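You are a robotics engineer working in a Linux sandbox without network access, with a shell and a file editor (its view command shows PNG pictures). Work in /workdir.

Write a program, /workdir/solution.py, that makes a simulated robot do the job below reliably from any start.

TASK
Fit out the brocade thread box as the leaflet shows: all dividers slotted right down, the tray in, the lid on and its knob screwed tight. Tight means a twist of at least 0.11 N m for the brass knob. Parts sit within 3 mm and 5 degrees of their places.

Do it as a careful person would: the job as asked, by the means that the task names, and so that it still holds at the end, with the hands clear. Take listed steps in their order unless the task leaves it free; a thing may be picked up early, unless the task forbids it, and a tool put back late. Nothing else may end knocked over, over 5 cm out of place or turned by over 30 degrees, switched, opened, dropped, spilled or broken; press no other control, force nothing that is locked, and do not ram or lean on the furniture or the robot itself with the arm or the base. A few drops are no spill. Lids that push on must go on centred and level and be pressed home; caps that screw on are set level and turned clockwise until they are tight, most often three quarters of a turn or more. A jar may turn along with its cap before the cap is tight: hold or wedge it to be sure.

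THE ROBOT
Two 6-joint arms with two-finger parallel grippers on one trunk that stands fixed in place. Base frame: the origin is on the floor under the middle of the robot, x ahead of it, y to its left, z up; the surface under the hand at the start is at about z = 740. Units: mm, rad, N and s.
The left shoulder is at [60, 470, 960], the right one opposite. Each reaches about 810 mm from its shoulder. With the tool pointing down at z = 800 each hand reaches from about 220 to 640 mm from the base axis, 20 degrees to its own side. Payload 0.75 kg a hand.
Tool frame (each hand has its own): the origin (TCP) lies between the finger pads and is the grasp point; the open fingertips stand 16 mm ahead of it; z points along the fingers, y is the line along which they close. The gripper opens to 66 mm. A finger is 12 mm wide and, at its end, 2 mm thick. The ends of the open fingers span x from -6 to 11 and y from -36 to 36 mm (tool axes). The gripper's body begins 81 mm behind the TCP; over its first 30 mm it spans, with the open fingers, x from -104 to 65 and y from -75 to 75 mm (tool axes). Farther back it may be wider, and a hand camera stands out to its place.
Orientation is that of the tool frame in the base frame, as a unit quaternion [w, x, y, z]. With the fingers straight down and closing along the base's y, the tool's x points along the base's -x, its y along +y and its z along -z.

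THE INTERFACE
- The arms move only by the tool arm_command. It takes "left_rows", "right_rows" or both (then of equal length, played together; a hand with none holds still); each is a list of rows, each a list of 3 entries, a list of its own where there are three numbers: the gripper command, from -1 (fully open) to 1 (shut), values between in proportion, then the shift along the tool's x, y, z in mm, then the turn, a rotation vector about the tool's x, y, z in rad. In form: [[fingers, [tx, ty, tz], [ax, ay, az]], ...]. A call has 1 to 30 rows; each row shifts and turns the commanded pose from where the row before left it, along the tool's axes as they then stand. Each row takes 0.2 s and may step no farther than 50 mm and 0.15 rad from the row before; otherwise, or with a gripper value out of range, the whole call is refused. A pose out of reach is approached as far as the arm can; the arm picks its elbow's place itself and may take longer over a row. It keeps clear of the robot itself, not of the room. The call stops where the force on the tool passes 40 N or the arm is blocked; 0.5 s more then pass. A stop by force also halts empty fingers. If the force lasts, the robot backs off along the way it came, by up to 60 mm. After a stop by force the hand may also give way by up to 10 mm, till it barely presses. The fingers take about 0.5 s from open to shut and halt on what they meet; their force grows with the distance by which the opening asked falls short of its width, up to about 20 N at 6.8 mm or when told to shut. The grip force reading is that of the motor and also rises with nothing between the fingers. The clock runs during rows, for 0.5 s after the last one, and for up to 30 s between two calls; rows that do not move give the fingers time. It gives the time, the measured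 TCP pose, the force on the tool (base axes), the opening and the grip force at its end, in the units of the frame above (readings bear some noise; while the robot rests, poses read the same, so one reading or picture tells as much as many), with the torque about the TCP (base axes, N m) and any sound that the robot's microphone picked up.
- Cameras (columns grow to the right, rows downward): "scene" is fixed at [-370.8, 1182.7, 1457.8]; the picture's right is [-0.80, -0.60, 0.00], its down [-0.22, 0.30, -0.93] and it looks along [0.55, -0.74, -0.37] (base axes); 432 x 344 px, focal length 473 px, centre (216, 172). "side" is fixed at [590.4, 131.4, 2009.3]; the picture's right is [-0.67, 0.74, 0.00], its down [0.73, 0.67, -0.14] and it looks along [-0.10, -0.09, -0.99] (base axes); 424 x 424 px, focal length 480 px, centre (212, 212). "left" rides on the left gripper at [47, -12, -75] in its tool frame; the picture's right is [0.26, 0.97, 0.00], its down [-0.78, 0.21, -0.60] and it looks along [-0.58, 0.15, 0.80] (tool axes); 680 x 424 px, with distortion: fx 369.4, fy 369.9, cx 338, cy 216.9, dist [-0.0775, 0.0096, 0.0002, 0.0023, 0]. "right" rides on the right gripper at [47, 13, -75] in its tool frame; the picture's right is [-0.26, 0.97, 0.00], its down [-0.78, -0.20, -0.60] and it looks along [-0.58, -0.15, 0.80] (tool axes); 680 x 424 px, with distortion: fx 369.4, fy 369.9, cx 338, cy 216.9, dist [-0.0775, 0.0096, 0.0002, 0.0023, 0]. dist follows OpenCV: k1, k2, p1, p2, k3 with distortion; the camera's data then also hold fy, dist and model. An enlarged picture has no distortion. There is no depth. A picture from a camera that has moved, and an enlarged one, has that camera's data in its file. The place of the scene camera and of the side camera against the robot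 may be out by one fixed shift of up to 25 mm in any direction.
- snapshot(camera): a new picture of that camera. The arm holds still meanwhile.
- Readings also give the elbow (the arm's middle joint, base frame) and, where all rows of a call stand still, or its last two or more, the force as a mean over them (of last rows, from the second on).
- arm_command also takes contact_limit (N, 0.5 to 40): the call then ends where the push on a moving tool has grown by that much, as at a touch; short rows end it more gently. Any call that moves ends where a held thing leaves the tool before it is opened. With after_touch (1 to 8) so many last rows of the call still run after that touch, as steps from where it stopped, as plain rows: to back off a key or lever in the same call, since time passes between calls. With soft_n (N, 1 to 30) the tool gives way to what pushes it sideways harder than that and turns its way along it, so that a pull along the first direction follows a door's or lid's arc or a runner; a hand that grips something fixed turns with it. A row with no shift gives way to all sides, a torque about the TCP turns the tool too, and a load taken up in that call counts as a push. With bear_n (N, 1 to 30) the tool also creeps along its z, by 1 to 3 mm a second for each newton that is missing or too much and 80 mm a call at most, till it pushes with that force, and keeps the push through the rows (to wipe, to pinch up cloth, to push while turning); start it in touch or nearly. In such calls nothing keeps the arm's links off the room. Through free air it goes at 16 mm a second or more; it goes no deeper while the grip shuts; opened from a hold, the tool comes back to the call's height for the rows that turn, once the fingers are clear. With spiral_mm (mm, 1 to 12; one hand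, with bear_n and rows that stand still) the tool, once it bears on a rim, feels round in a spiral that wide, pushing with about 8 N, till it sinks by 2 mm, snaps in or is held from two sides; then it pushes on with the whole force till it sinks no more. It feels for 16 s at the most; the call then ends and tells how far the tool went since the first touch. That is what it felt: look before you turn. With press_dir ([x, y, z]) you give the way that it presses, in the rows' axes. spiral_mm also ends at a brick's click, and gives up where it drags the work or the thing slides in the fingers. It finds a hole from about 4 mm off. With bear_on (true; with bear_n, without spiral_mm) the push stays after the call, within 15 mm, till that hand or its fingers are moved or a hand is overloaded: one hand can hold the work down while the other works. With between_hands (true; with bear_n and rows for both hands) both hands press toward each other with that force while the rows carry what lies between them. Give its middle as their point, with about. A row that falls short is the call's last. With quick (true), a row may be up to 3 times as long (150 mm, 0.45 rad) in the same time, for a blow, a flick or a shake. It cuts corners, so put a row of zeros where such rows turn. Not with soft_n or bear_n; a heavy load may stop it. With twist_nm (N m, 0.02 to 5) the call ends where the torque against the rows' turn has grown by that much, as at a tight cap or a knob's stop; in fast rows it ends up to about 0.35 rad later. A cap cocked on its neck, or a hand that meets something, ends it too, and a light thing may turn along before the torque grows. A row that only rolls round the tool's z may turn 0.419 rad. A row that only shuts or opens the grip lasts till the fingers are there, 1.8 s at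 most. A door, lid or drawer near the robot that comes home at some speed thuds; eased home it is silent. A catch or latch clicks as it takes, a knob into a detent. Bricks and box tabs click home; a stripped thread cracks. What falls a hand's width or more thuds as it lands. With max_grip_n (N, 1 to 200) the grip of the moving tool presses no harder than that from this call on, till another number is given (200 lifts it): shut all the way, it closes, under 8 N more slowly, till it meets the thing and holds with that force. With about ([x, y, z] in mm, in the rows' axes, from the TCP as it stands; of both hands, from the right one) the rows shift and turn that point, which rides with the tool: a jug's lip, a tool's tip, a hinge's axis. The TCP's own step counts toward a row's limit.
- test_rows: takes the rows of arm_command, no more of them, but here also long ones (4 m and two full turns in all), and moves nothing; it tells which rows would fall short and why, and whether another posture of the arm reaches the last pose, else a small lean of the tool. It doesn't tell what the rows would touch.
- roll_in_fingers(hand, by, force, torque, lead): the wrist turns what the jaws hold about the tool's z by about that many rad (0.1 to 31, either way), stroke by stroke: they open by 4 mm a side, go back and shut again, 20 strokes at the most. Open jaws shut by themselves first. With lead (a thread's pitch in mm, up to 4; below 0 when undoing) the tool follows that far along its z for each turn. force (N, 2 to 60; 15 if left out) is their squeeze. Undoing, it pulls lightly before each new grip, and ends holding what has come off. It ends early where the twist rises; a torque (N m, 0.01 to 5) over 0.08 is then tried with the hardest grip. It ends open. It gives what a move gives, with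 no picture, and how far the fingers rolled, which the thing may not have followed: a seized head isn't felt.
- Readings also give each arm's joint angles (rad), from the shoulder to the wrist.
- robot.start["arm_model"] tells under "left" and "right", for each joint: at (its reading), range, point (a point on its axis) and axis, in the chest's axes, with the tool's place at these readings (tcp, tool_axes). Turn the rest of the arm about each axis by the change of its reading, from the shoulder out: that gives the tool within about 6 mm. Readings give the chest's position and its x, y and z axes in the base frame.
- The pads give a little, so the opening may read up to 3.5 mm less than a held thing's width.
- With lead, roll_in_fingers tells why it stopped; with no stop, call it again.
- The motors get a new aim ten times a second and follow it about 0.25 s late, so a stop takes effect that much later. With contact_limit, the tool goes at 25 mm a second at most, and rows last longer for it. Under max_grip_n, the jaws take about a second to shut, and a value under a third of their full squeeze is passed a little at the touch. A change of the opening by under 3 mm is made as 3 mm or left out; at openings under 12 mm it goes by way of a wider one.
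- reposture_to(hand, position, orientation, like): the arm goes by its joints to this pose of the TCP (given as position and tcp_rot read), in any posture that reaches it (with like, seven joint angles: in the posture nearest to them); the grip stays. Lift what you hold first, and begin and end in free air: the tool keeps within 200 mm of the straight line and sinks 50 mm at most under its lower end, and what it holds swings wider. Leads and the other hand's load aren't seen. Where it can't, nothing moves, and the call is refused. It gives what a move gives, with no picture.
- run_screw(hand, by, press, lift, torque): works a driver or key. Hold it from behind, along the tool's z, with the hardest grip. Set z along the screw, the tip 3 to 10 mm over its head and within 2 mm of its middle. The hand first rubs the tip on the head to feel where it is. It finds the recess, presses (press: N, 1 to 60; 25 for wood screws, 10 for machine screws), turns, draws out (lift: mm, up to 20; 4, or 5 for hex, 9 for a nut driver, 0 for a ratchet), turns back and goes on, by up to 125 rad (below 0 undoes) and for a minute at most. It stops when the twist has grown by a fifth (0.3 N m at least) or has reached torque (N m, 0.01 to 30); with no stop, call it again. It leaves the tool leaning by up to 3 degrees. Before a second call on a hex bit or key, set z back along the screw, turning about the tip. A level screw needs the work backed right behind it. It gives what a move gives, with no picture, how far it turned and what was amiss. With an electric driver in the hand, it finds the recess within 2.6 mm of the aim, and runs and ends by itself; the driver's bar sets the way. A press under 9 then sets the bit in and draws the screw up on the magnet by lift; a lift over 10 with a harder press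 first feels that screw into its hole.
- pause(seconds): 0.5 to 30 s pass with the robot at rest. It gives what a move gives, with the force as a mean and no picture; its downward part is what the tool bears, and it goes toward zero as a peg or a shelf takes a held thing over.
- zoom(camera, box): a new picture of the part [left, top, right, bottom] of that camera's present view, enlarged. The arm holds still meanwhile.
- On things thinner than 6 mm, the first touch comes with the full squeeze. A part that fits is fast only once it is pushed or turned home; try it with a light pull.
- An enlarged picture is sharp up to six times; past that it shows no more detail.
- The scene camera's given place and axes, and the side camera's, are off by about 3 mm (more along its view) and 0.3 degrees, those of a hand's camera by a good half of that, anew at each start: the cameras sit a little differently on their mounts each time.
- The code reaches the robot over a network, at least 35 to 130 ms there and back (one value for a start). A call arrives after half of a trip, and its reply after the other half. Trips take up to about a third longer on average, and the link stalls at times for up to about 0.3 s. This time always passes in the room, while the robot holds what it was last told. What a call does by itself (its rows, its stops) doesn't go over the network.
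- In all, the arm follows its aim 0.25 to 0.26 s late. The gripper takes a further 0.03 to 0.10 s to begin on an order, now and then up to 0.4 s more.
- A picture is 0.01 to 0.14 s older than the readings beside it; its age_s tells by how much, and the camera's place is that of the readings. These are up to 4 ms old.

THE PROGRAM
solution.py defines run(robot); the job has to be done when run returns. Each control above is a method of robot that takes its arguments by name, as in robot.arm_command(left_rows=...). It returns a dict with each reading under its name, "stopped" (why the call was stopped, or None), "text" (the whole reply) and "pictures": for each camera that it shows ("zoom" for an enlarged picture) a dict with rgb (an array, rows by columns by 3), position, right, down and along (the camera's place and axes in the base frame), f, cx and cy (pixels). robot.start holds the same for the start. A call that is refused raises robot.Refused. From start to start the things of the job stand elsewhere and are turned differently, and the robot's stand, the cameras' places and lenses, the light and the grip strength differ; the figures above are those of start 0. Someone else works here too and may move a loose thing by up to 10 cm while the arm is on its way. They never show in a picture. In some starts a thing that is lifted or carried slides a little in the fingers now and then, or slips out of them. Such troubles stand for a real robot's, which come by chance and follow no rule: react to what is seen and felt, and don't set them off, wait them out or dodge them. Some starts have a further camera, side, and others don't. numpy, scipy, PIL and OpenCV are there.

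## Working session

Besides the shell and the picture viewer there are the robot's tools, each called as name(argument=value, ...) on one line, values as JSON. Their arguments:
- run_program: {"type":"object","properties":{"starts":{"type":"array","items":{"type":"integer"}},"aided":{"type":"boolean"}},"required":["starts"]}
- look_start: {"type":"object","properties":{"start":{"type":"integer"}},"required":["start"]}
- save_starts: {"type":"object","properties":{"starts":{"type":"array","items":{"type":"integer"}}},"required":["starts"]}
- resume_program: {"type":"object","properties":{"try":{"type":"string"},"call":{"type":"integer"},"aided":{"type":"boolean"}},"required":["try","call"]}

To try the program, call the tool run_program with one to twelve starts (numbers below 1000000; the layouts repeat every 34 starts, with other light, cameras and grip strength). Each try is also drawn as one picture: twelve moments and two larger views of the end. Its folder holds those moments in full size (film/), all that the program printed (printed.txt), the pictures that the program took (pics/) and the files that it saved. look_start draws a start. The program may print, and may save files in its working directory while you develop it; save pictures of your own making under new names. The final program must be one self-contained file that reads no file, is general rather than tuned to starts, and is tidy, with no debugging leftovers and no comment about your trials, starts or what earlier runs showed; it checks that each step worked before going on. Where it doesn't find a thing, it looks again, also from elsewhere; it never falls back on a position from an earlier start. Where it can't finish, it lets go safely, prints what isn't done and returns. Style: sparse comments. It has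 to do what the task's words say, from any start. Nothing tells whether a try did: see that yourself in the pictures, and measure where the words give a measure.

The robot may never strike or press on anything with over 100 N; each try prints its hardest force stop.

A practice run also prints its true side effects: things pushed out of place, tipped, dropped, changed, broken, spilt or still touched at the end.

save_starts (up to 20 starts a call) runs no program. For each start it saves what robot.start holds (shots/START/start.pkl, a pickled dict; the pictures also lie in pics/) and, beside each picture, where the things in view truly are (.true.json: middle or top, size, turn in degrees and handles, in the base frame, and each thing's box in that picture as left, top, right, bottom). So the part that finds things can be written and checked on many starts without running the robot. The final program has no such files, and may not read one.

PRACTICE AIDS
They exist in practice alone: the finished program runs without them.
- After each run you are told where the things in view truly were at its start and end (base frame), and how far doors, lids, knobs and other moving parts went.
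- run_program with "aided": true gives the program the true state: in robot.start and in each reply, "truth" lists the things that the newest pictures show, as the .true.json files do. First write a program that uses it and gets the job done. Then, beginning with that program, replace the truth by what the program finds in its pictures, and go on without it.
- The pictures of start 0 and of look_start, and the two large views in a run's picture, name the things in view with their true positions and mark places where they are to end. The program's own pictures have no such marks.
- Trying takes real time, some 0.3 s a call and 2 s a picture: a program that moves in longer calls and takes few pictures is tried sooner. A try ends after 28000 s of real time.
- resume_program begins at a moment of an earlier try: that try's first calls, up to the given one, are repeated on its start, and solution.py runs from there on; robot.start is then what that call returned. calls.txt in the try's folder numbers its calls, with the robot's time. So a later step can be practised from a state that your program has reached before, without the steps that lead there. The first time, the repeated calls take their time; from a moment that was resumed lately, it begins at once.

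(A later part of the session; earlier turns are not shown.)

```bash
cd /workdir && cat src/e_cell.py src/f_job.py
```

```text
# ---------------------------------------------------------------- the work cell

BOARD_TOP = 746.
TIPS = 16.


class Thing:
    """A part and its pose, which is kept against whatever carries it: an arm, another thing or nothing."""

    def __init__(self, kind, T):
        self.kind, self.shape, self.carrier, self.rel = kind, SHAPES[kind], None, T

    @property
    def T(self):
        return self.rel if self.carrier is None else self.carrier.T @ self.rel

    @property
    def p(self):
        return self.T[:3, 3]

    def put(self, T):
        self.rel = T if self.carrier is None else inv(self.carrier.T) @ T

    def attach(self, carrier):
        T, self.carrier = self.T, carrier
        self.put(T)

    def corners(self):
        return apply(self.T, self.shape.corners)


def level(T, height=0.):
    """T set upright about the point at that height."""
    return turned(apply(T, (0, 0, height)) - height * UP, yaw_of(T))


def doubt(view, T, mm, deg):
    """The covariance of a pose T that comes from not knowing the camera's."""
    return carried(spread(mm, deg), inv(view.T) @ T)


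def calibrate(arms, sightings, box):
    """Finds the arms' errors from sightings (arm, joints, box in the camera's frame, covariance) of the standing box."""
    n = len(ERRORS)
    weights = [np.linalg.cholesky(np.linalg.inv(cov + carried(spread(.35, .07), Z))).T for _, _, Z, cov in sightings]

    def misses(x):
        B = turned(x[-4:-1], x[-1])
        errors = {arm: x[i * n:i * n + n] * ERRORS for i, arm in enumerate(arms)}
        return np.array([W @ offset(arm.camera(q, errors[arm]) @ Z, B) for (arm, q, Z, _), W in zip(sightings, weights)])

    x = np.concatenate([arm.errors / ERRORS for arm in arms] + [box[:3, 3], [yaw_of(box)]])
    x = least_squares(lambda x: np.r_[misses(x).ravel(), x[:-4], (x[-2] - BOARD_TOP) / 2], x, loss='soft_l1', f_scale=2.,
                      max_nfev=12).x
    for i, arm in enumerate(arms):
        arm.errors = x[i * n:i * n + n] * ERRORS
    return turned(x[-4:-1], x[-1]), np.linalg.norm(misses(x), axis=1)


class Cell:
    """The two arms and what they know of the things on the board."""

    def __init__(self, robot):
        self.robot = robot
        self.left, self.right = self.arms = [Arm(robot, name) for name in HANDS]
        self.things = []

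    def other(self, arm):
        return self.right if arm is self.left else self.left

    def of_kind(self, kind):
        return [t for t in self.things if t.kind == kind]

    def park(self, arm):
        arm.travel(pose(arm.shoulder + [230, -40 * arm.side, 90], pointing(0)))

    def measure(self, arm, view, thing, own=(2., 1.5), camera=(1.5, .4), tries=2):
        """Fits a thing that lies about where it is thought to. own is a covariance, or mm and degrees along the board."""
        if np.ndim(own) == 1:
            own = spread([own[0], own[0], .7], [.7, .7, own[1]])
        hiding = [(t.shape.blocks, t.T) for t in self.things if t is not thing] + [(GRIPPER, self.other(arm).T)]
        return fit([view], thing.shape, thing.T, own + doubt(view, thing.T, *camera), hiding, tries)

    def calibration_views(self, arm, box):
        target, way = box.p + 50 * UP, arm.bearing(box.p)
        for turn, elevation, distance, roll in ((0, 50, 360, 0), (-28, 42, 380, 25), (0, 36, 300, -40), (0, 66, 290, 55),
                                                (30, 52, 320, 0), (10, 68, 380, -50), (-10, 48, 470, 45), (0, 58, 240, -10)):
            for flatter in (0, 8, 16, 24):
                T = arm.viewpoint(target, way + np.radians(turn), np.radians(elevation - flatter), distance, np.radians(roll))
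                if T[2, 3] > BOARD_TOP + 150 and arm.stretch(T) < REACH - 10 and arm.joints(T) is not None:
                    yield T
                    break

    def calibrate(self, box):
        """Looks at the box from several postures of each arm and works out the arms' errors."""
        for _ in range(3):
            sightings = []
            for arm in self.arms:
                for T in list(self.calibration_views(arm, box)):
                    arm.travel(T)
                    arm.pause(.6)
                    view = arm.look()
                    seen = sum(s[0] is arm for s in sightings)
                    found = self.measure(arm, view, box, camera=(4., 1.2) if seen > 1 else (8., 3.), tries=4)
                    if found.good(.66, 120):
                        sightings.append((arm, view.q, inv(view.T) @ found.T, found.cov))
                        if seen < 2:
                            box.put(calibrate(self.arms, sightings, box.T)[0])
                self.park(arm)
            if all(sum(s[0] is arm for s in sightings) >= 5 for arm in self.arms):
                T, misses = calibrate(self.arms, sightings, box.T)
                box.put(T)
                if np.sort(misses)[-2] < 6:
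                    return
            self.find_again(box)
        raise Trouble('the cameras could not be matched to the arms')


# ---------------------------------------------------------------- handling

CARRY = BOARD_TOP + BOX[2] + 80
IN_HAND = spread([2.5, 1.2, 2.5], [1.2, 3., 1.])
# For each part: the height of what is pinched, how deep the fingers take it, and its width between them.
HOLDS = {'long': (40., 30., CARD), 'cross': (40., 30., CARD), 'low': (22., 12., CARD), 'tray': (SPINE_TOP, 18., CARD),
         'lid': (LID[2] + STUD, 9., 6.), 'knob': (KNOB[1], 14., KNOB[0])}
# For each divider: the height in its base at which it enters its slots, and how askew it passes the box's rim.
ENTRIES = {'long': (LEDGE, 14.), 'cross': (FLOOR + 20, 17.), 'low': (TRAY_FLOOR + 11, 0.)}
SEATS = {'long': [pose((0, y, FLOOR)) for y in LONG_AT], 'cross': [turned((x, 0, FLOOR), np.pi / 2) for x in CROSS_AT],
         'tray': [pose((0, 0, LEDGE))], 'low': [turned((x, 0, TRAY_FLOOR), np.pi / 2) for x in CROSS_AT],
         'lid': [pose((0, 0, BOX[2] - PLUG))]}
HALF_TURN = turned((0, 0, 0), np.pi)


def pinch(point, yaw, lean, middle=3.):
    """The tool's pose with the middle of its fingertips at that point; lean is in degrees."""
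    return pose(point, pointing(yaw, np.radians(lean))) @ pose((-middle, 0, -TIPS))


def about(point, turn):
    return pose(point, rot(turn)) @ pose(-np.asarray(point, float))


def holds(kind):
    """Ways to pinch a part, in its own frame, and what each costs."""
    top, depth, _ = HOLDS[kind]
    turns = 24 if kind in ('lid', 'knob') else 2
    grasps, costs = [], []
    for yaw, lean in product(np.arange(turns) * 2 * np.pi / turns, range(0, 37, 3)):
        a = np.radians(lean)
        point = rot([0, 0, yaw]) @ [depth / 2 * np.tan(a), 0, top - depth + 6 * np.sin(a)]
        grasps.append(pinch(point, yaw, lean, 0. if kind == 'knob' else 3.))
        costs.append((lean - (0 if kind == 'knob' else 9)) ** 2 / 25)
    return np.array(grasps), np.array(costs)


def clashes(T, width, points, margin=4.):
    """Whether a hand at T, open that wide, would meet any of the points."""
    blocks = GRIPPER + [[[-margin, -margin - width / 2, -margin], [margin, margin + width / 2, 0]]]
    P = apply(inv(T), points)[:, None]
    return ((P > blocks[:, 0]) & (P < blocks[:, 1])).all(2).any()


class Hands(Cell):
    """Picking up, lining up and setting down."""

    def watch(self, eye, height=80.):
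        """Brings the idle hand's camera to where it sees the box and what is held over it."""
        target = self.box.p + height * UP
        for azimuth, elevation in ((52, 42), (62, 42), (42, 42), (72, 45), (62, 34), (52, 52)):
            T = eye.viewpoint(target, -eye.side * np.radians(azimuth), np.radians(elevation), 380)
            if eye.joints(T) is not None:
                eye.travel(T)
                return eye.glide(T)
        raise Trouble('there is no place to watch the box from')

    def rise(self, arm, z=CARRY):
        T = arm.tool(arm.goal)
        if T[2, 3] < z:
            arm.glide(arm.drawn_in(raised(T, z - T[2, 3])), 25, 0, 0)

    def choose(self, part, seats, arms=None):
        """The cheapest (cost, arm, grasp, seat) for taking a part to one of these poses."""
        grasps, costs = holds(part.kind)
        options = []
        for arm, (i, seat) in product(arms or self.arms, enumerate(seats)):
            total = costs + arm.strain(part.T @ grasps, 30) + arm.strain(seat @ grasps, BOARD_TOP + BOX[2] + 14 - seat[2, 3])
            options.append((total.min(), arm, grasps[total.argmin()], i))
        return min(options, key=lambda o: o[0])

    def locate(self, arm, part, way):
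        """Measures a part from close by, with the hand that is about to take it."""
        arm.travel(arm.drawn_in(arm.viewpoint(part.p + 15 * UP, way, np.radians(55), 330 if part.kind in ('tray', 'lid') else 270)))
        arm.pause(.6)
        found = self.measure(arm, arm.look(part.corners()), part, (4., 2.))
        if not found.good(.5, 25):
            raise Trouble(f'the {part.kind} is not where it was')
        part.put(level(found.T, HOLDS[part.kind][0]))

    def take(self, arm, part, grasp):
        _, depth, width = HOLDS[part.kind]
        way = yaw_of(part.T @ grasp) + np.pi
        if part.kind in DIVIDERS:
            way += np.sign(wrap(arm.bearing(part.p) - way)) * np.radians(50)
        self.locate(arm, part, way)
        T = part.T @ grasp
        arm.travel(arm.drawn_in(raised(T, depth + 40)))
        arm.grip(width + 14)
        arm.settle(raised(T, depth + 5))
        arm.settle(T, 6, within=1.5, tries=2)
        log('at grasp', showd(offset(T, arm.T)))
        arm.grip(0)
        log('shut', arm.opening, showd(offset(T, arm.T)), arm.force)
        part.carrier, part.rel = arm, inv(grasp)
        arm.glide(raised(T, 20), 4, rest=4)
        log('lift', arm.opening, showd(offset(raised(T, 20), arm.T)), arm.force)
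        self.rise(arm)

    def let_go(self, arm, part, base, seat):
        arm.grip(HOLDS[part.kind][2] + 11)
        part.carrier, part.rel = base, seat

    def leave(self, arm):
        arm.glide(arm.drawn_in(raised(arm.tool(arm.goal), 45), 0), 12, 0, 0)
        arm.width = OPEN
        self.rise(arm)

    def sight(self, eye, base, part, own=IN_HAND):
        view = eye.look(np.vstack([self.box.corners(), part.corners()]))
        found = self.measure(eye, view, self.box, (2.5, 1.5), (1., .3))
        if found.good(.55, 80):
            self.box.put(found.T)
        if base is not self.box:
            found = self.measure(eye, view, base, (.7, .3), (.1, .03))
            if found.good(.5, 60):
                base.put(found.T)
        found = self.measure(eye, view, part, own, (.3, .1))
        if found.good(.45, 25):
            part.put(found.T)
        return found

    def slot_in(self, arm, card, base, seat):
        eye = self.other(arm)
        entry, skew = ENTRIES[card.kind]
        skew *= np.sign(wrap(arm.bearing(base.p) - yaw_of(base.T @ seat @ inv(card.rel)) - np.pi))
        rim = self.box.p[2] + BOX[2] - base.p[2]

        def at(z, yaw=0.):
            return base.T @ raised(seat, z - seat[2, 3]) @ turned((0, 0, 0), np.radians(yaw)) @ inv(card.rel)

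        def tell(s):
            log(s, showd(offset(base.T @ seat, card.T)), arm.force, arm.opening)
        arm.travel(arm.drawn_in(at(rim + 50, skew)))
        arm.settle(at(rim + 12, skew), tries=2)
        self.sight(eye, base, card)
        tell('hover')
        arm.settle(at(rim + 4, skew), tries=1)
        if skew:
            arm.settle(at(LEDGE + 6, skew), 5, tries=2)
            tell('entry')
            arm.glide(at(LEDGE + 6), 8, rest=4)
        for _ in range(3):
            arm.settle(at(entry + 3), 5, tries=1)
            tell('square')
            self.sight(eye, base, card)
            tell('square seen')
            d = offset(base.T @ seat, card.T)
            if abs(d[1]) + abs(d[5]) * 90 < 1.2 and abs(d[2] + seat[2, 3] - entry - 3) < 2.5:
                break
        if card.kind != 'low':
            arm.glide(at(entry - 2), 3, rest=2)
        tell('in')
        self.let_go(arm, card, base, seat)
        self.sight(eye, base, card, spread([1, 1, 6], [1, 1, 1]))
        tell('opened')
        self.leave(arm)
        self.sight(eye, base, card, spread([1, 1, 4], [1, 1, 1]))
        tell('left')

    def lower_in(self, arm, part, seat, half, dip):
        """Sets the tray or the lid into the box: one corner first, against the walls, and then level."""
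        eye, box = self.other(arm), self.box
        out = box.T[:3, :3].T @ (box.p - arm.shoulder)
        signs = np.r_[np.sign(out[:2]), 0]
        inner = signs * (BOX / 2 - WALL)
        corner = seat[:3, :3].T @ (signs * [*half, 0])
        tilt = np.array([-signs[1] / half[1], signs[0] / half[0], 0]) * (dip + 5) / 2

        def at(z, gap, share):
            return box.T @ pose(inner - signs * gap + z * UP, rot(tilt * share) @ seat[:3, :3]) @ pose(-corner) @ inv(part.rel)

        def tell(s):
            log(s, showd(offset(box.T @ seat, part.T)), arm.force, arm.opening)
        arm.travel(arm.drawn_in(at(BOX[2] + 50, 1, 0)))
        arm.settle(at(BOX[2] + 25, 1, 0), tries=2)
        self.sight(eye, box, part)
        tell('hover')
        arm.settle(at(BOX[2] + 4, 4, 1), 8)
        self.sight(eye, box, part)
        tell('tilted')
        arm.settle(at(BOX[2] - dip, 4, 1), 4, tries=2)
        tell('dipped')
        arm.glide(at(BOX[2] - dip, -1.5, 1), 2, rest=4)
        tell('pushed')
        self.sight(eye, box, part)
        tell('pushed seen')
        arm.glide(at(BOX[2] - dip - 2, -.5, 0), 2, rest=4)
        tell('level')
        self.sight(eye, box, part)
        tell('level seen')
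        arm.glide(at(seat[2, 3] - 1, 1, 0), 4, rest=4)
        tell('down')
        self.sight(eye, box, part)
        tell('down seen')
        self.let_go(arm, part, box, seat)
        self.leave(arm)
        self.sight(eye, box, part, spread([1, 1, 4], [1, 1, 1]))
        tell('left')

    def wall_hold(self, to):
        """The best arm and hold on a wall for sliding the box to that pose, with its cost."""
        way = unit(offset(self.box.T, to)[:3])
        options = []
        for yaw in np.arange(4) * np.pi / 2:
            along, out = rot([0, 0, yaw]).T[:2]
            for side, shift, lean in product((1, -1), (0, -20, -40), (10, 22, 34)):
                point = side * out * (BOX - WALL) / 2 + shift * along + (BOX[2] - 18) * UP
                grasp = pinch(point, yaw, lean)
                for arm in self.arms:
                    if max(arm.stretch(raised(T @ grasp, 30)) for T in (self.box.T, to)) < REACH - 4:
                        options.append((abs(np.cross(point, way)[2]) + lean / 2, arm, grasp))
        return min(options, key=lambda o: o[0], default=None)

    def slide_box(self, to):
        box = self.box
        _, arm, grasp = self.wall_hold(to)
        T = box.T @ grasp
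        arm.travel(arm.drawn_in(raised(T, 90)), arm.drawn_in(raised(T, 45)))
        arm.grip(22)
        arm.settle(raised(T, 26))
        arm.glide(T, 8, rest=4)
        arm.grip(0)
        log('wall', arm.opening, show(arm.T))
        box.attach(arm)
        arm.glide(raised(to @ grasp, -2), 10)
        box.attach(None)
        box.put(level(box.T))
        log('slid', show(box.T), arm.force)
        arm.grip(22)
        self.leave(arm)
        self.park(arm)


class Job(Hands):
    def fit_part(self, part, base, seat):
        seats = [seat] if part.kind == 'lid' else [seat, seat @ HALF_TURN]
        cost, arm, grasp, i = self.choose(part, [base.T @ s for s in seats])
        log('=====', part.kind, arm.name, 'cost %.1f' % cost, 'lean %.0f' % (180 - tilt_of(grasp)))
        if not np.isfinite(cost):
            raise Trouble(f'the {part.kind} is out of reach')
        self.watch(self.other(arm))
        self.take(arm, part, grasp)
        if part.kind in DIVIDERS:
            self.slot_in(arm, part, base, seats[i])
        elif part.kind == 'tray':
            self.lower_in(arm, part, seats[i], TRAY[:2] / 2, 5.)
```

```bash
cd /workdir && cat mk.sh tools/hook.py begin.py exp.py tools/lg.sh tools/dev.py tools/mont.py
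```

```text
#!/bin/sh
cd /workdir; cat src/[a-f]_*.py tools/hook.py begin.py ${1:-exp.py} > solution.py; python3 -m py_compile solution.py


# ======== development hooks (never in the final program)
import pickle as _pk, time as _time, traceback as _tb
np.set_printoptions(precision=2, suppress=True, linewidth=200)
_LOG = open('log.txt', 'w'); _N = [0]; _TRUTH = {}; _T = [0.]
_KIND = {'low divider': 'low', 'cross divider': 'cross', 'long divider': 'long', 'lift-out tray': 'tray',
         'brocade thread box': 'box', 'brocade lid': 'lid', 'brass knob': 'knob'}
def log(*a):
    print('%6.1f c%d' % (_T[0], _TRUTH.get('calls', 0)), *a, file=_LOG, flush=True)
class Spy:
    def __init__(s, robot):
        s._r = robot; s.start = robot.start; s.Refused = robot.Refused; _TRUTH['now'] = robot.start.get('truth')
    def __getattr__(s, n):
        f = getattr(s._r, n)
        def call(**k):
            r = f(**k); _TRUTH['calls'] = _TRUTH.get('calls', 0) + 1; _TRUTH['reply'] = r
            _T[0] = r.get('t', _T[0])
            if r.get('truth'): _TRUTH['now'] = r['truth']
            if r.get('pictures'): _TRUTH['pic'] = next(iter(r['pictures'].values()))
            if r.get('stopped'): log('STOPPED', n, r['stopped'])
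            extra = [l for l in r['text'].split('\n') if not l.startswith(('t:', 'left', 'right', 'chest', 'arm_command stops so far', 'stops so far', 'stopped in')) and l.strip()]
            if extra and n not in ('snapshot', 'zoom'): log('TEXT', n, ' | '.join(extra)[:400])
            return r
        return call
def true_things():
    return [(_KIND[t['name']], turned([*t['centre'][:2], t['foot_top_z'][0]], np.radians(t['yaw'])), t) for t in _TRUTH['now'] or () if t['name'] in _KIND]
def show(T): return '%s yaw %.1f tilt %.1f' % (np.round(T[:3, 3], 1), np.degrees(yaw_of(T)), tilt_of(T))
def showd(d): return '%s %s' % (np.round(d[:3], 1), np.round(np.degrees(d[3:]), 1))
_view = Arm.view
def _v(self, reply):
    v = _view(self, reply); _N[0] += 1; v.n = _N[0]; v.canvas = v.rgb[:, :, ::-1].astype(np.uint8).copy()
    pic = dict(_TRUTH['pic']); pic['rgb'] = cv2.imencode('.png', np.asarray(pic['rgb']))[1]
    _pk.dump(dict(pic=pic, T=v.T, q=v.q, hand=self.name, opening=self.opening, truth=reply.get('truth')), open('v%03d.pkl' % v.n, 'wb'))
    cv2.imwrite('v%03d.jpg' % v.n, v.canvas)
    return v
Arm.view = _v
_fit = fit
def fit(views, shape, T0, cov, others=(), tries=2):
    f = _fit(views, shape, T0, cov, others, tries); v = views[0]
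    if hasattr(v, 'n'):
        kind = ([k for k in SHAPES if SHAPES[k] is shape] + ['?'])[0]
        tt = [(np.linalg.norm(T[:3, 3] - f.T[:3, 3]), t) for k, T, t in true_things() if k == kind]
        t = min(tt, key=lambda x: x[0])[1] if tt else None
        log('  fit v%03d %s %.2f/%d' % (v.n, kind, f.score, f.count), show(f.T), 'step', showd(offset(T0, f.T)),
            'true %s %s %s %s' % (t['centre'][:2], t['foot_top_z'][0], t['yaw'], t['tilt']) if t else '')
        for p in Edges(v, shape, f.T, others).uv:
            cv2.circle(v.canvas, tuple(np.rint(p * 16).astype(int)), 12, (0, 255, 255) if f.score > .5 else (0, 0, 255), -1, cv2.LINE_AA, 4)
        cv2.imwrite('v%03d.jpg' % v.n, v.canvas)
    return f
_cal = calibrate
def calibrate(arms, sightings, box):
    B, m = _cal(arms, sightings, box)
    if len(sightings) > 9:
        log('calib', show(B), m.round(1))
        for a in arms: log('  ', a.name, np.degrees(a.errors[:10]), a.errors[10:13], np.degrees(a.errors[13:]))
    return B, m
_rows = Arm.rows; _JL = []
def _r(self, rows, **o):
    r = _rows(self, rows, **o)
    _JL.append((self.name, self.solve(self.aim, self.q), self.q, self.chain(self.q)[1], r[self.name + '_force'], r[self.name + '_ft_torque'], r['stopped'], len(rows)))
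    _pk.dump(_JL, open('joints.pkl', 'wb'))
    return r
Arm.rows = _r
def begin(robot):
    c=Job(robot); L,R=c.arms
    seen={}
    def note():
        for k,T,t in true_things(): seen[(k,round(T[0,3]),round(T[1,3]))]=T
    note()
    c.park(L)
    for arm,aims in ((R,((560,10),(430,-130),(540,-290))),(L,((520,-10),(520,270)))):
        views=[]
        for x,y in aims:
            p=np.array([x,y,746.]); arm.travel(arm.viewpoint(p,arm.bearing(p),np.radians(60),520)); arm.pause(.6); views.append(arm.look()); note()
        arm.find_mount(views)
        c.park(arm)
    c.things=[Thing(k[0],T) for k,T in seen.items() if k[0] in SHAPES]
    c.box=box=c.of_kind('box')[0]; T0=box.T
    c.calibrate(box)
    for t in c.things:
        if t is not box: t.put(level(box.T@inv(T0)@t.T))
    return c
def run(robot):
    c=begin(Spy(robot)); L,R=c.arms; box=c.box
    c.slide_box(turned((440,25,box.p[2]),yaw_of(box.T)))
    c.watch(R); f=c.measure(R,R.look(),box,(6,5)); box.put(f.T)
    tray=c.of_kind('tray')[0]; lid=c.of_kind('lid')[0]
    for kind in ('long','cross','tray','low'):
        parts=sorted(c.of_kind(kind),key=lambda t:t.p[0])
        base=tray if kind=='low' else box
        seats=sorted(SEATS[kind],key=lambda s:-np.linalg.norm((base.T@s)[:3,3]-R.shoulder))
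        for part,seat in zip(parts,seats): c.fit_part(part,base,seat)
    cost,arm,G,i=c.choose(lid,[box.T@SEATS['lid'][0]]); log('lid',cost,arm.name,180-tilt_of(G))
    c.watch(L); c.take(arm,lid,G)
    arm.travel(arm.drawn_in(raised(box.T,200)@inv(lid.rel))); arm.pause(.6)
    L.look(lid.corners())
    for az,el in ((-60,10),(-40,0),(-70,-8)):
        try:
            L.travel(L.viewpoint(lid.p,np.radians(az),np.radians(el),330)); L.pause(.6); v=L.look(); 
            L.look(lid.corners()); k=np.argmin(np.linalg.norm(lid.corners()-L.T[:3,3],axis=1)); L.look(lid.corners()[k:k+1])
        except Trouble as e: log(e)
    _pk.dump(lid.T,open('lid.pkl','wb'))
#!/bin/sh
# usage: lg.sh run [pattern-start] [pattern-end]
sed -n "/${2:-=====}/,/${3:-ZZZZ}/p" /workdir/runs/$1*/log.txt | grep -v 'TEXT arm_command stopped' | sed 's/  */ /g; s/\[ /[/g; s/^ [0-9.]* //; s/ yaw / /; s/ tilt / t/; s/\] 7\([0-9]*\)\.0 /] 7\1 /; s/\.0,/,/; s/\.0\]/]/' | cut -c1-170
import sys,glob,pickle,os,time,json
sys.path.append("/workdir")
for f in sorted(glob.glob('/workdir/src/[a-f]_*.py')): exec(compile(open(f).read(),f,'exec'))
np.set_printoptions(precision=2,suppress=True,linewidth=200)
def draw(view,items,sc=1):
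    im=cv2.resize(view.rgb[:,:,::-1].astype(np.uint8),None,fx=sc,fy=sc,interpolation=cv2.INTER_CUBIC)
    for it in items:
        e=Edges(view,it[0],it[1],it[3] if len(it)>3 else ())
        for p in e.uv: cv2.circle(im,tuple(np.rint(((p+.5)*sc-.5)*16).astype(int)),14,it[2],-1,cv2.LINE_AA,4)
    return im
def sheet(ims,cols,out='/tmp/m.png',sc=1):
    ims=[cv2.resize(i,None,fx=sc,fy=sc,interpolation=cv2.INTER_AREA) if sc!=1 else i for i in ims]
    h=max(i.shape[0] for i in ims); w=max(i.shape[1] for i in ims)
    ims=[np.pad(i,((0,h-i.shape[0]),(0,w-i.shape[1]),(0,0))) for i in ims]
    while len(ims)%cols: ims.append(np.zeros_like(ims[0]))
    cv2.imwrite(out,np.vstack([np.hstack(ims[r:r+cols]) for r in range(0,len(ims),cols)]))
def grid(r,step):
    a=np.arange(-r,r+.1,step); return np.array([(x,y,0) for x in a for y in a])
def camcov(view,T,mm,deg):
    # covariance of T (own axes) from a camera that is off by mm and deg
    M=inv(T)@view.T; p=M[:3,3]; A=np.eye(6); A[:3,3:]=np.cross(p,np.eye(3)).T
    return A@spread(mm,deg)@A.T
def residuals(view,shape,T,others=(),gate=2.5):
    e=Edges(view,shape,T,others); strength,slope=e.profiles(7); top,frac=peaks(slope); where=np.arange(-7,8)+frac
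    merit=top*strength*np.exp(-.5*(where/gate)**2); k=merit.argmax(1); r=np.arange(len(k))
    return e,where[r,k],merit[r,k]
def geomfit(items,make,params,iters=4):
    # items: [view,T,others]; make(dict)->shape with same point count
    names=list(params); n=len(names)
    for it in range(iters):
        S=make(params); dP=[]
        for k in names:
            q=dict(params); q[k]+=1e-3; dP.append((make(q).points-S.points)*1e3)
        H=np.eye(n)*.05; b=np.zeros(n); keep=[]; rs=[]
        for v,T,o in items:
            e,m,w=residuals(v,S,T,o,2.5 if it<2 else 1.3)
            idx=[np.abs(S.points-p).sum(1).argmin() for p in e.points]
            G=np.stack([(e.J[:,:3]*d[idx]).sum(1) for d in dP],1); w=w*e.weights
            A=(e.J.T*w)@e.J+np.linalg.inv(spread(5,2)); C=(e.J.T*w)@G; Ai=np.linalg.inv(A); g=e.J.T@(w*m)
            H+=(G.T*w)@G-C.T@Ai@C; b+=G.T@(w*m)-C.T@Ai@g; keep.append((Ai,C,g)); rs.append(np.sqrt((w*m*m).sum()/w.sum()))
        x=np.linalg.solve(H,b)
        for i,(Ai,C,g) in enumerate(keep): items[i][1]=nudge(items[i][1],Ai@(g-C@x))
        for k,d in zip(names,x): params[k]+=d
        print({k:round(float(v),2) for k,v in params.items()},'rms',np.mean(rs).round(2))
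    print('sd',np.sqrt(np.diag(np.linalg.inv(H))))
def loadv(f):
    d=pickle.load(open(f,'rb')); p=dict(d['pic']); p['rgb']=cv2.imdecode(p['rgb'],1); v=View(p); v.read_T=v.T; v.T=d['T']; v.q=d['q']; v.hand=d['hand']; v.truth=d['truth']; v.hide_fingers(d['hand'],d['opening']); return v
KIND={'low divider':'low','cross divider':'cross','long divider':'long','lift-out tray':'tray','brocade thread box':'box','brocade lid':'lid','brass knob':'knob'}
def Tof(t): return turned([*t['centre'][:2],t['foot_top_z'][0]],np.radians(t['yaw']))
import sys,cv2,numpy as np
out=sys.argv[1]; cols=int(sys.argv[2]); sc=float(sys.argv[3]); fs=sys.argv[4:]
ims=[]
for f in fs:
    im=cv2.imread(f)
    im=cv2.resize(im,None,fx=sc,fy=sc,interpolation=cv2.INTER_AREA if sc<1 else cv2.INTER_CUBIC)
    cv2.putText(im,f.split('/')[-1][:-4],(2,12),0,0.45,(0,255,255),1)
    ims.append(im)
h=max(i.shape[0] for i in ims); w=max(i.shape[1] for i in ims)
ims=[np.pad(i,((0,h-i.shape[0]),(0,w-i.shape[1]),(0,0))) for i in ims]
while len(ims)%cols: ims.append(np.zeros_like(ims[0]))
cv2.imwrite(out,np.vstack([np.hstack(ims[r:r+cols]) for r in range(0,len(ims),cols)]))
```

View /workdir/start0/pics/000_side.png

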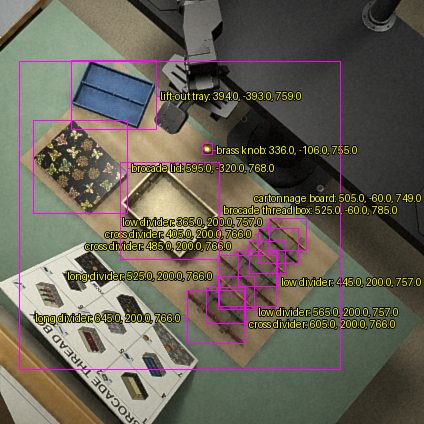

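```bash
cd /workdir && ls runs | tail -12; sh tools/lg.sh 018 | head -150
```

```text
010_start4
011_start5
012_start29
012_start5
013_start5
014_start5
015_start5
016_start28
017_start28
018_start28
019_start2
019_start28
c85 ===== long left cost 12.5 lean 18
c90 fit v023 long 0.75/158 [480.2 343. 745.6] -91.0 t0.2 step [0.9 0.4 0.2] [0.2 -0. 0. ] true [475, 350] 746 -90.0 0
c96 at grasp [-0.7 1.3 -0.6] [-0.1 0.1 -0.1]
c97 shut 2.3 [-0.6 0.7 -0.5] [0. 0.1 0. ] [-1. 0.4 -0.4]
c98 lift 2.3 [0.4 -0.5 -0.4] [0.1 -0.2 -0.1] [0.3 0.9 -1. ]
c103 fit v024 box 0.82/174 [445. 27.7 745.3] -91.0 t0.1 step [0.4 -0.1 0.2] [-0.1 -0. -0.1] true [446, 34] 746 -90.0 0
c103 fit v024 long 0.86/131 [467.3 27.8 836.5] -76.3 t0.7 step [-0.2 0.5 -0.5] [0.6 -0.3 0.5] true [468, 34] 837.0 -75.0 1
c103 hover [-0.3 0.8 87.1] [0.7 -0.1 14.7] [-2.7 2.9 -0.9] 2.3
c105 entry [0.4 -0.3 45.9] [-0.1 -0. 14.1] [0.2 -0.1 -0.7] 2.3
c107 square [1.1 1.5 44.8] [0.1 -0.3 0.4] [2.5 -2.7 0.3] 2.3
c108 fit v025 box 0.84/203 [445. 26.7 745.4] -91.3 t0.1 step [1. 0. 0.1] [-0. -0. -0.3] true [446, 33] 746 -90.0 0
c108 fit v025 long 0.83/94 [468.3 26.1 794.2] -90.8 t0.8 step [0.1 0.4 0.1] [0.2 -0.3 -0.1] true [469, 32] 795 -90.0 0
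c108 square seen [0.1 1.8 44.8] [0.3 -0.6 0.5] [2.5 -2.7 0.3] 2.3
c109 square [-0.8 0.3 43.9] [0. 0.2 -0.4] [-2.8 2.6 -0.5] 2.3
c110 fit v026 box 0.85/202 [445. 27.1 745.3] -91.2 t0.1 step [-0.3 -0. -0.1] [-0. 0. 0.] true [446, 33] 746 -90.0 0
c110 fit v026 long 0.83/90 [466.7 26.7 793. ] -91.6 t0.1 step [0.4 -0.1 -0.3] [-0.1 -0.1 0.1] true [467, 33] 794 -90.0 0
c110 square seen [-0. 0.2 43.8] [-0. 0.1 -0.3] [-2.8 2.6 -0.5] 2.3
c111 in [-0.2 0.1 39.2] [0. 0. -0.3] [0.7 0.3 -0.6] 2.3
c113 fit v027 box 0.84/197 [445.1 26.8 745.2] -91.2 t0.1 step [0.3 0.1 -0. ] [0. 0. 0.] true [446, 33] 746 -90.0 0
c113 fit v027 long 0.76/117 [466.8 26.2 749.5] -91.2 t0.1 step [0.1 0.1 0.3] [0.1 0.1 -0. ] true [467, 33] 750 -90.0 0
c113 opened [0.1 0.1 0.3] [0.1 0.1 -0. ] [0.9 0.1 0.2] 14.4
c116 fit v028 box 0.83/249 [445.2 26.6 745.4] -91.2 t0.1 step [0.2 0. 0.1] [0. -0.1 -0. ] true [446, 33] 746 -90.0 0
c116 fit v028 long 0.82/143 [466.9 26. 749.2] -91.3 t0.3 step [0. 0.2 -0.4] [0.2 -0. 0. ] true [467, 33] 750 -90.0 0
c116 left [0.1 0.3 -0.2] [0.3 0.1 -0. ] [1.1 -2. -1.5] 65.7
c116 ===== long left cost 7.7 lean 12
c121 fit v029 long 0.76/167 [601.3 340.4 745.3] -91.1 t0.2 step [1.2 1.5 -0.1] [0.2 -0.1 0. ] true [596, 350] 746 -90.0 0
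c126 at grasp [-0.9 -0.8 -0. ] [0.1 -0.1 0. ]
c127 shut 2.3 [-0.7 -0.6 -0.2] [0.1 -0.1 0. ] [0.4 0.7 -0.2]
c128 lift 2.3 [0.1 -1.2 3.6] [0.3 0. 0.1] [3.9 -0.4 -0.9]
c133 fit v030 box 0.90/209 [445.1 26.7 745.1] -91.2 t0.1 step [-0.1 -0.1 -0.3] [-0.1 -0. 0. ] true [446, 33] 746 -90.0 0
c133 fit v030 long 0.75/108 [425.8 27.7 837.8] -76.5 t0.6 step [-1. 0.9 -0.5] [0.6 -0.2 0.8] true [426, 32] 839.0 -76.0 1
c133 hover [-0.4 2.1 88.7] [0.6 -0. 14.7] [-2.4 2.1 -0.8] 2.3
c135 entry [0. 0.7 46.8] [0.1 -0.1 14.1] [-1.2 1.6 -0.5] 2.3
c137 square [0.1 0.4 44.6] [0. -0.1 0.2] [-0.7 0.7 -0.2] 2.3
c138 fit v031 box 0.95/181 [444.8 25.9 744.9] -91.1 t0.2 step [0.8 -0.2 -0.3] [0. -0.1 0.1] true [446, 32] 746 -90.0 0
c138 fit v031 long 0.67/66 [424.3 27. 793.3] -91.2 t0.6 step [0.2 0.3 -0.5] [0.1 -0.4 -0.2] true [424, 32] 794 -90.0 0
c138 square seen [-0.6 1. 44.4] [0.1 -0.4 -0.1] [-0.7 0.7 -0.2] 2.3
c139 in [-0. 2.2 41.6] [0.5 -0.3 0.1] [1.8 -1.3 1. ] 2.3
c141 fit v032 box 0.97/177 [444.9 25.5 745. ] -91.0 t0.2 step [0.4 0.1 0.1] [-0. -0. 0.1] true [446, 32] 746 -90.0 0
c141 fit v032 long 0.75/90 [423.7 25.8 749.7] -91.0 t0.1 step [0.2 0.3 0.7] [0. 0.3 0. ] true [425, 32] 750 -90.0 0
c141 opened [0.2 0.3 0.7] [0. 0.3 0. ] [-2.9 2.6 -0.3] 14.4
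c144 fit v033 box 0.87/225 [444.7 25.7 745.4] -91.0 t0.1 step [-0.1 -0.2 0.4] [-0. 0.2 -0. ] true [446, 32] 746 -90.0 0
c144 fit v033 long 0.78/138 [423.8 25.7 749.5] -90.8 t0.3 step [0.2 0.3 -0.6] [0.2 0. 0.2] true [425, 32] 750 -90.0 0
c144 left [0.3 0.6 0.1] [0.2 0.3 0.2] [0.5 -1.5 -3.1] 65.7
c144 ===== cross left cost 7.1 lean 9
c149 fit v034 cross 0.70/137 [361.5 345.2 744.7] -91.3 t0.3 step [1.1 1.6 -0.7] [0.1 -0.3 -0.3] true [356, 350] 746 -90.0 0
c154 at grasp [-0.7 0.1 0.2] [-0.1 -0.1 -0.1]
c155 shut 1.9 [-0.7 0. 0.2] [-0.1 -0.1 -0.1] [-0.5 -0.2 0.5]
c156 lift 1.9 [0.5 -0.9 -1.1] [-0.1 -0.2 0.1] [-1.9 0.7 -0.7]
c161 fit v035 box 0.92/213 [444.8 25.8 745.7] -91.0 t0.1 step [-0.2 0.1 0.3] [-0. -0. 0.] true [446, 32] 746 -90.0 0
c161 fit v035 cross 0.82/72 [445.5 73.9 834.3] -17.9 t0.4 step [-1.2 0.5 1.5] [0.3 0.2 -0. ] true [445, 79] 835.0 -17.0 0
c161 hover [-0.3 1. 84.6] [0.4 0.2 -16.9] [-0.3 -0.1 -1.6] 1.9
c163 entry [0.2 0.4 46. ] [0.1 0. -16.8] [0.1 -1.5 -0.3] 1.9
c165 square [-0. 0. 24.6] [-0. 0.1 0. ] [-1.4 1.2 0.8] 1.9
c166 fit v036 box 0.96/191 [445. 25.8 745.5] -91.0 t0.2 step [0.1 0.1 -0.3] [0. -0.1 -0. ] true [446, 32] 746 -90.0 0
c166 fit v036 cross 0.71/43 [445.8 72.5 773.8] -1.3 t0.0 step [0.2 -0.4 -0.4] [0.1 -0.2 -0.3] true [446, 78] 775 0.0 1
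c166 square seen [-0. -0.3 24.5] [0.2 -0.1 -0.3] [-1.4 1.2 0.8] 1.9
c167 in [0.1 -0.3 18.8] [0. -0.1 0. ] [-0.6 1.5 -1.4] 1.9
c169 fit v037 box 0.96/191 [444.9 25.7 745.4] -91.0 t0.2 step [0. -0. -0.1] [-0. -0. 0.] true [446, 32] 746 -90.0 0
c169 fit v037 cross 0.64/41 [446.4 72.6 749.1] -0.2 t0.4 step [0.6 -0.1 -0.2] [-0.2 -0.1 0.8] true [446, 78] 750 1.0 1
c169 opened [0.6 -0.1 -0.2] [-0.2 -0.1 0.8] [1.5 -0.8 -0.2] 14.1
c172 fit v038 box 0.88/264 [444.9 26. 745.6] -91.0 t0.1 step [-0.2 0. 0.2] [-0. 0.1 0. ] true [446, 32] 746 -90.0 0
c172 fit v038 cross 0.81/91 [446.7 72.8 749.3] -0.0 t0.5 step [0.3 -0.1 -0.1] [-0.2 -0.1 0.1] true [446, 78] 750 1.0 1
c172 left [0.9 -0.2 -0.3] [-0.5 -0.1 1. ] [1.1 -0.5 -1.7] 66.1
c172 ===== cross left cost 10.2 lean 15
c177 fit v039 cross 0.73/133 [441.1 343.4 745.5] -91.3 t0.4 step [1.3 1.3 0.2] [0.2 -0.3 -0.2] true [436, 350] 746 -90.0 0
c184 at grasp [0.4 -0.5 0.1] [0.2 0.2 0.4]
c185 shut 2.3 [0.4 -0.6 -0. ] [0.3 0.1 0.4] [0.1 -0.3 1. ]
c186 lift 2.3 [1.1 -1.5 0.7] [0.2 -0. 0.1] [-1.4 -0.3 0.1]
c191 fit v040 box 0.97/175 [445. 25.7 745.4] -91.0 t0.2 step [0.2 0. -0.2] [0. -0.1 -0. ] true [446, 32] 746 -90.0 0
c191 fit v040 cross 0.76/90 [445.4 26. 835.1] -18.1 t0.2 step [0.2 0.2 0.8] [0.1 0. 0.1] true [446, 31] 835.0 -17.0 0
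c191 hover [0.3 0. 85.7] [0.3 -0.1 -17.1] [2.9 -3.6 0.2] 2.3
c193 entry [1. -0.2 46. ] [0.1 -0.2 -16.8] [0.5 1.1 -0.5] 2.3
c195 square [-0. 0.2 22.9] [0. 0.1 0. ] [-0.1 0.3 -0.5] 2.3
c196 fit v041 box 0.97/156 [445. 25.7 745.3] -91.0 t0.2 step [0. 0.1 -0.1] [0. -0.1 0. ] true [446, 32] 746 -90.0 0
c196 fit v041 cross 0.55/11 [445. 25.7 771.8] -1.1 t0.5 step [0. -0.2 -0.6] [-0. 0.2 -0.1] true [446, 31] 773 0.0 0
c196 square seen [-0.1 0.2 23.1] [0.1 0.2 0. ] [-0.1 0.3 -0.5] 2.3
c197 in [1.2 0.2 17.8] [0. -0.3 0.1] [-0.5 0.5 0.2] 2.3
c199 fit v042 box 0.97/149 [445.4 25.4 744.9] -91.0 t0.2 step [0.3 0.3 -0.4] [0. -0. 0.] true [446, 31] 746 -90.0 0
c199 fit v042 cross 0.64/26 [445.4 25.7 749. ] 0.0 t0.3 step [0. 0.3 0.2] [-0. -0.2 1. ] true [446, 31] 750 2.0 1
c199 opened [0. 0.3 0.2] [-0. -0.2 1. ] [-2.5 1.3 -1.3] 14.4
c202 fit v043 box 0.89/230 [445.3 25.7 745.3] -91.0 t0.1 step [-0.3 -0.1 0.4] [-0. 0.3 -0. ] true [446, 31] 746 -90.0 0
c202 fit v043 cross 0.83/91 [445.5 25.8 748.9] 0.4 t0.2 step [0.2 -0.2 -0.6] [-0.2 -0. 0.4] true [446, 31] 750 2.0 1
c202 left [0.3 0.1 -0.4] [-0.2 -0.2 1.4] [1.1 -1.1 -2.1] 65.7
c202 ===== cross left cost 28.0 lean 24
c207 fit v044 cross 0.74/142 [561. 340.9 745.6] -91.2 t0.2 step [1.5 1.1 0.3] [0.2 -0.2 -0.1] true [556, 350] 746 -90.0 0
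c212 at grasp [-0.7 0.7 -0.4] [-0. -0.4 -0.1]
c213 shut 2.3 [-0.8 0.6 -0.4] [-0. -0.4 -0.1] [0.2 0.2 0.4]
c214 lift 2.3 [-0.6 1.7 -1.4] [-0.2 -0. 0. ] [2.3 0.4 -0.2]
c219 fit v045 box 0.97/133 [445.4 25.4 745.3] -91.0 t0.2 step [0.3 0.1 -0. ] [0. -0.2 -0. ] true [446, 31] 746 -90.0 0
c219 fit v045 cross 0.77/55 [443. -20.2 833.4] -17.6 t0.5 step [-0.6 0.2 -0.5] [0. 0.2 0.2] true [445, -15] 834.0 -17.0 1
c219 hover [-1.7 1.2 84. ] [0.3 0.5 -16.6] [-1.1 3.1 -1. ] 2.3
c222 entry [-0.2 -1.3 45.4] [-0.2 -0. -17.2] [-1.4 1.6 -1.9] 2.3
c224 square [1. -0.7 24.7] [-0.2 0. 0. ] [-2.1 3.3 -0.3] 2.3
c225 fit v046 box 0.91/57 [445.5 25.2 745.1] -90.9 t0.2 step [0.2 0.1 -0.2] [-0.1 -0. 0.1] true [447, 31] 746 -90.0 0
c225 fit v046 cross 0.00/0 [445.6 -22.3 774.1] -1.0 t0.4 step [0. 0. 0.] [0. 0. 0.] true [447, -17] 775 0.0 1
c225 square seen [1. -0.7 24.7] [-0.2 0. 0. ] [-2.1 3.3 -0.3] 2.3
c226 in [1.3 -1.9 19.4] [-0.4 -0.4 -0.3] [-0.6 0.3 0.1] 2.3
c228 fit v047 box 0.90/44 [445.5 25.2 745.2] -91.0 t0.2 step [0.2 0.1 -0. ] [0. 0. 0.] true [447, 31] 746 -90.0 0
c228 fit v047 cross 0.00/0 [444.5 -21.6 749.4] -1.0 t0.2 step [0. 0. 0.] [0. 0. 0.] true [447, -18] 766 -2.0 24
c228 opened [0. 0. 0.] [0. 0. 0.] [-4. 4.8 0.6] 14.4
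c231 fit v048 box 0.93/177 [445.4 25.4 745.5] -91.0 t0.1 step [0. 0.1 0.2] [-0. 0.1 0. ] true [447, 31] 746 -90.0 0
c231 fit v048 cross 0.10/13 [445.1 -21.7 752.3] -1.4 t0.2 step [0.5 -0.1 2.8] [-0.1 0. -0.3] true [447, -18] 765 -2.0 23
c231 left [0. 0. 0.] [0. 0. 0.] [0.5 -0.5 -2.8] 65.7
c231 ===== tray right cost 17.8 lean 24
c236 fit v049 tray 0.62/252 [361.1 -174.2 745.4] -88.2 t0.2 step [0.4 1. 0. ] [0.2 -0.1 -0.1] true [365, -170] 746 -87.0 0
c241 at grasp [-1. -0.6 -0.6] [0.2 -0.3 -0.2]
c242 shut 2.7 [-0.6 -0.8 -0.6] [0.2 -0.3 -0.1] [-1.2 0.4 -0.8]
c243 lift 2.7 [-0.7 1.8 0.4] [-0.5 -0.2 -0.1] [0. 0.7 -1.4]
c248 fit v050 box 0.89/159 [445.4 26.7 745.2] -91.0 t0.1 step [-1.3 -0. -0.2] [0. 0.2 0. ] true [447, 31] 746 -90.0 0
c248 fit v050 tray 0.56/178 [446.1 25.1 848.2] -91.1 t0.3 step [1. 0.4 -1.3] [0.2 -0.3 -0.2] true [447, 31] 849.0 -90.0 0
c248 hover [1.4 0.6 59. ] [0.2 -0.4 -0.1] [3.6 4.5 -1.8] 2.7
c250 fit v051 box 0.90/156 [445.4 26.8 745.4] -91.0 t0.1 step [-0.1 -0. 0.2] [0. 0. -0.] true [447, 31] 746 -90.0 0
c250 fit v051 tray 0.52/168 [443. 23.4 837. ] -90.9 t5.5 step [-0.1 0.1 -0.3] [0. 0.1 0.2] true [444, 30] 828.0 -90.0 6
c250 tilted [3.2 -2.4 47.6] [-4.5 -3.3 -0.1] [-3.6 -4.7 -1.6] 2.7
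c252 dipped [3. -1.7 41.8] [-4.4 -3. -0.3] [0. -0.6 -1.5] 2.7
c253 pushed [-5. 3. 39.7] [-4.4 -2.7 -0.1] [0. -0.9 -1.5] 2.7
c254 fit v052 box 0.89/131 [445.3 26.8 745.2] -91.1 t0.1 step [-0. -0.1 -0.2] [-0.1 -0.2 -0.1] true [447, 31] 746 -90.0 0
c254 fit v052 tray 0.52/174 [448.2 31.3 829.1] -91.0 t4.0 step [0.3 -0.3 -0. ] [0.6 1.2 0.1] true [449, 37] 824.0 -90.0 4
c254 pushed seen [-4.4 2.7 39.9] [-3.7 -1.4 0.1] [0. -0.9 -1.5] 2.7
c255 level [-2. 1.6 24.3] [0.1 0. -0.1] [4.9 6.8 -1.3] 2.7
c256 fit v053 box 0.91/127 [446.2 26.6 745. ] -91.0 t0.1 step [0.2 0.9 -0.2] [0.1 0. 0.1] true [447, 31] 746 -90.0 0
c256 fit v053 tray 0.49/166 [447.6 31.3 813.2] -91.4 t8.0 step [-2.5 0.5 -0.2] [-0.4 8. -0.2] true [448, 35] 801.0 -90.0 8
c256 level seen [-4.7 1.3 24.2] [-0.3 8. -0.4] [4.9 6.8 -1.3] 2.7
c257 down [-4.8 3.1 15.7] [0.9 1.4 -0.2] [2.2 1.7 10.2] 2.7
c258 fit v054 box 0.91/128 [447.3 27. 744.7] -91.1 t0.1 step [-0.5 1.1 -0.3] [0. -0.1 -0.1] true [448, 32] 746 -90.0 0
c258 fit v054 tray 0.51/168 [449.2 33.6 805.1] -91.1 t10.6 step [-2.2 -0.2 0.3] [-0.8 9.3 0.1] true [449, 37] 790 -90.0 11
c258 down seen [-6.5 1.8 16.4] [0.1 10.7 -0. ] [2.2 1.7 10.2] 2.7
c262 fit v055 box 0.65/186 [447.3 27. 744.7] -91.1 t0.1 step [0. -0. -0.] [-0.1 0. -0. ] true [448, 32] 746 -90.0 0
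c262 fit v055 tray 0.13/42 [449.9 29.3 787.8] -90.1 t0.9 step [-2.3 2.5 -0.9] [0.4 1. 1. ] true [449, 37] 790 -90.0 11
c262 left [0. 0. 0.] [0. 0. 0.] [6.6 7.6 1.3] 66.1
c262 ===== low left cost 6.9 lean 9
c267 fit v056 low 0.79/101 [321.3 346.2 746. ] -91.2 t0.4 step [0.8 1.4 0.7] [0.4 -0.1 -0.1] true [316, 350] 746 -90.0 0
c273 at grasp [0.3 -0.4 1. ] [-0.1 0. -0.2]
c274 shut 2.7 [0.3 -0.4 0.9] [-0.1 0. -0.2] [1.5 -0.6 0.3]
c275 lift 2.7 [0.2 0.3 -0.9] [-0.2 0. 0. ] [-0.2 -0.3 0. ]
c280 fit v057 box 0.83/187 [447.2 25.9 745.3] -91.0 t0.1 step [1. -0. 0.6] [0. 0. 0.1] true [448, 32] 746 -90.0 0
c280 fit v057 tray 0.18/64 [447.7 27.7 790.5] -91.1 t1.8 step [-1.7 0.4 1.1] [0.3 -1.7 -0.1] true [449, 37] 790 -90.0 11
c280 fit v057 low 0.91/57 [449.3 76.1 833.5] -0.9 t0.7 step [-0.1 0.3 0.7] [0.2 0.4 -0.1] true [449, 81] 834.0 0.0 0
c280 hover [1.2 3.1 41.2] [0.5 0.5 0.1] [1.5 -1.2 0.3] 2.7
c282 square [4.2 -4.7 36. ] [-1.3 -1.5 -0.2] [-4. 2.3 19.4] 2.7
c283 fit v058 box 0.83/186 [449.7 24. 744.5] -91.3 t0.0 step [1.9 2.5 -0.9] [-0. 0.1 -0.2] true [450, 30] 746 -90.0 0
c283 fit v058 tray 0.11/42 [450.3 24.8 789.2] -91.1 t1.5 step [-0.8 0.6 0.7] [0.4 -1.5 0.2] true [451, 34] 789 -90.0 11
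c283 fit v058 low 0.88/64 [452.4 68.3 827.9] -1.1 t1.9 step [0.2 0. -0.3] [0.2 -0.1 0.1] true [451, 74] 828.0 0.0 2
c283 square seen [1.7 -2.6 36.5] [-1.1 -1.5 0.1] [-4. 2.3 19.4] 2.7
c284 square [5.2 -6.5 35.8] [-1.7 -1.6 -0.1] [-7.2 6.1 28.5] 2.7
c285 fit v059 box 0.82/186 [452.9 21.2 743.9] -91.4 t0.0 step [2.7 3.2 -0.6] [0. -0. -0.1] true [453, 27] 746 -90.0 0
c285 fit v059 tray 0.10/39 [453.3 21.8 788.6] -91.2 t1.4 step [-0.6 0.4 0.7] [0.6 -1.3 0.2] true [454, 30] 789 -90.0 10
c285 fit v059 low 0.85/75 [456.2 64.7 826.9] -0.9 t2.0 step [0.4 0.3 -0.4] [-0. 0.5 0.5] true [454, 70] 827.0 0.0 3
c285 square seen [2.3 -3.5 36. ] [-1.7 -1.1 0.4] [-7.2 6.1 28.5] 2.7
```

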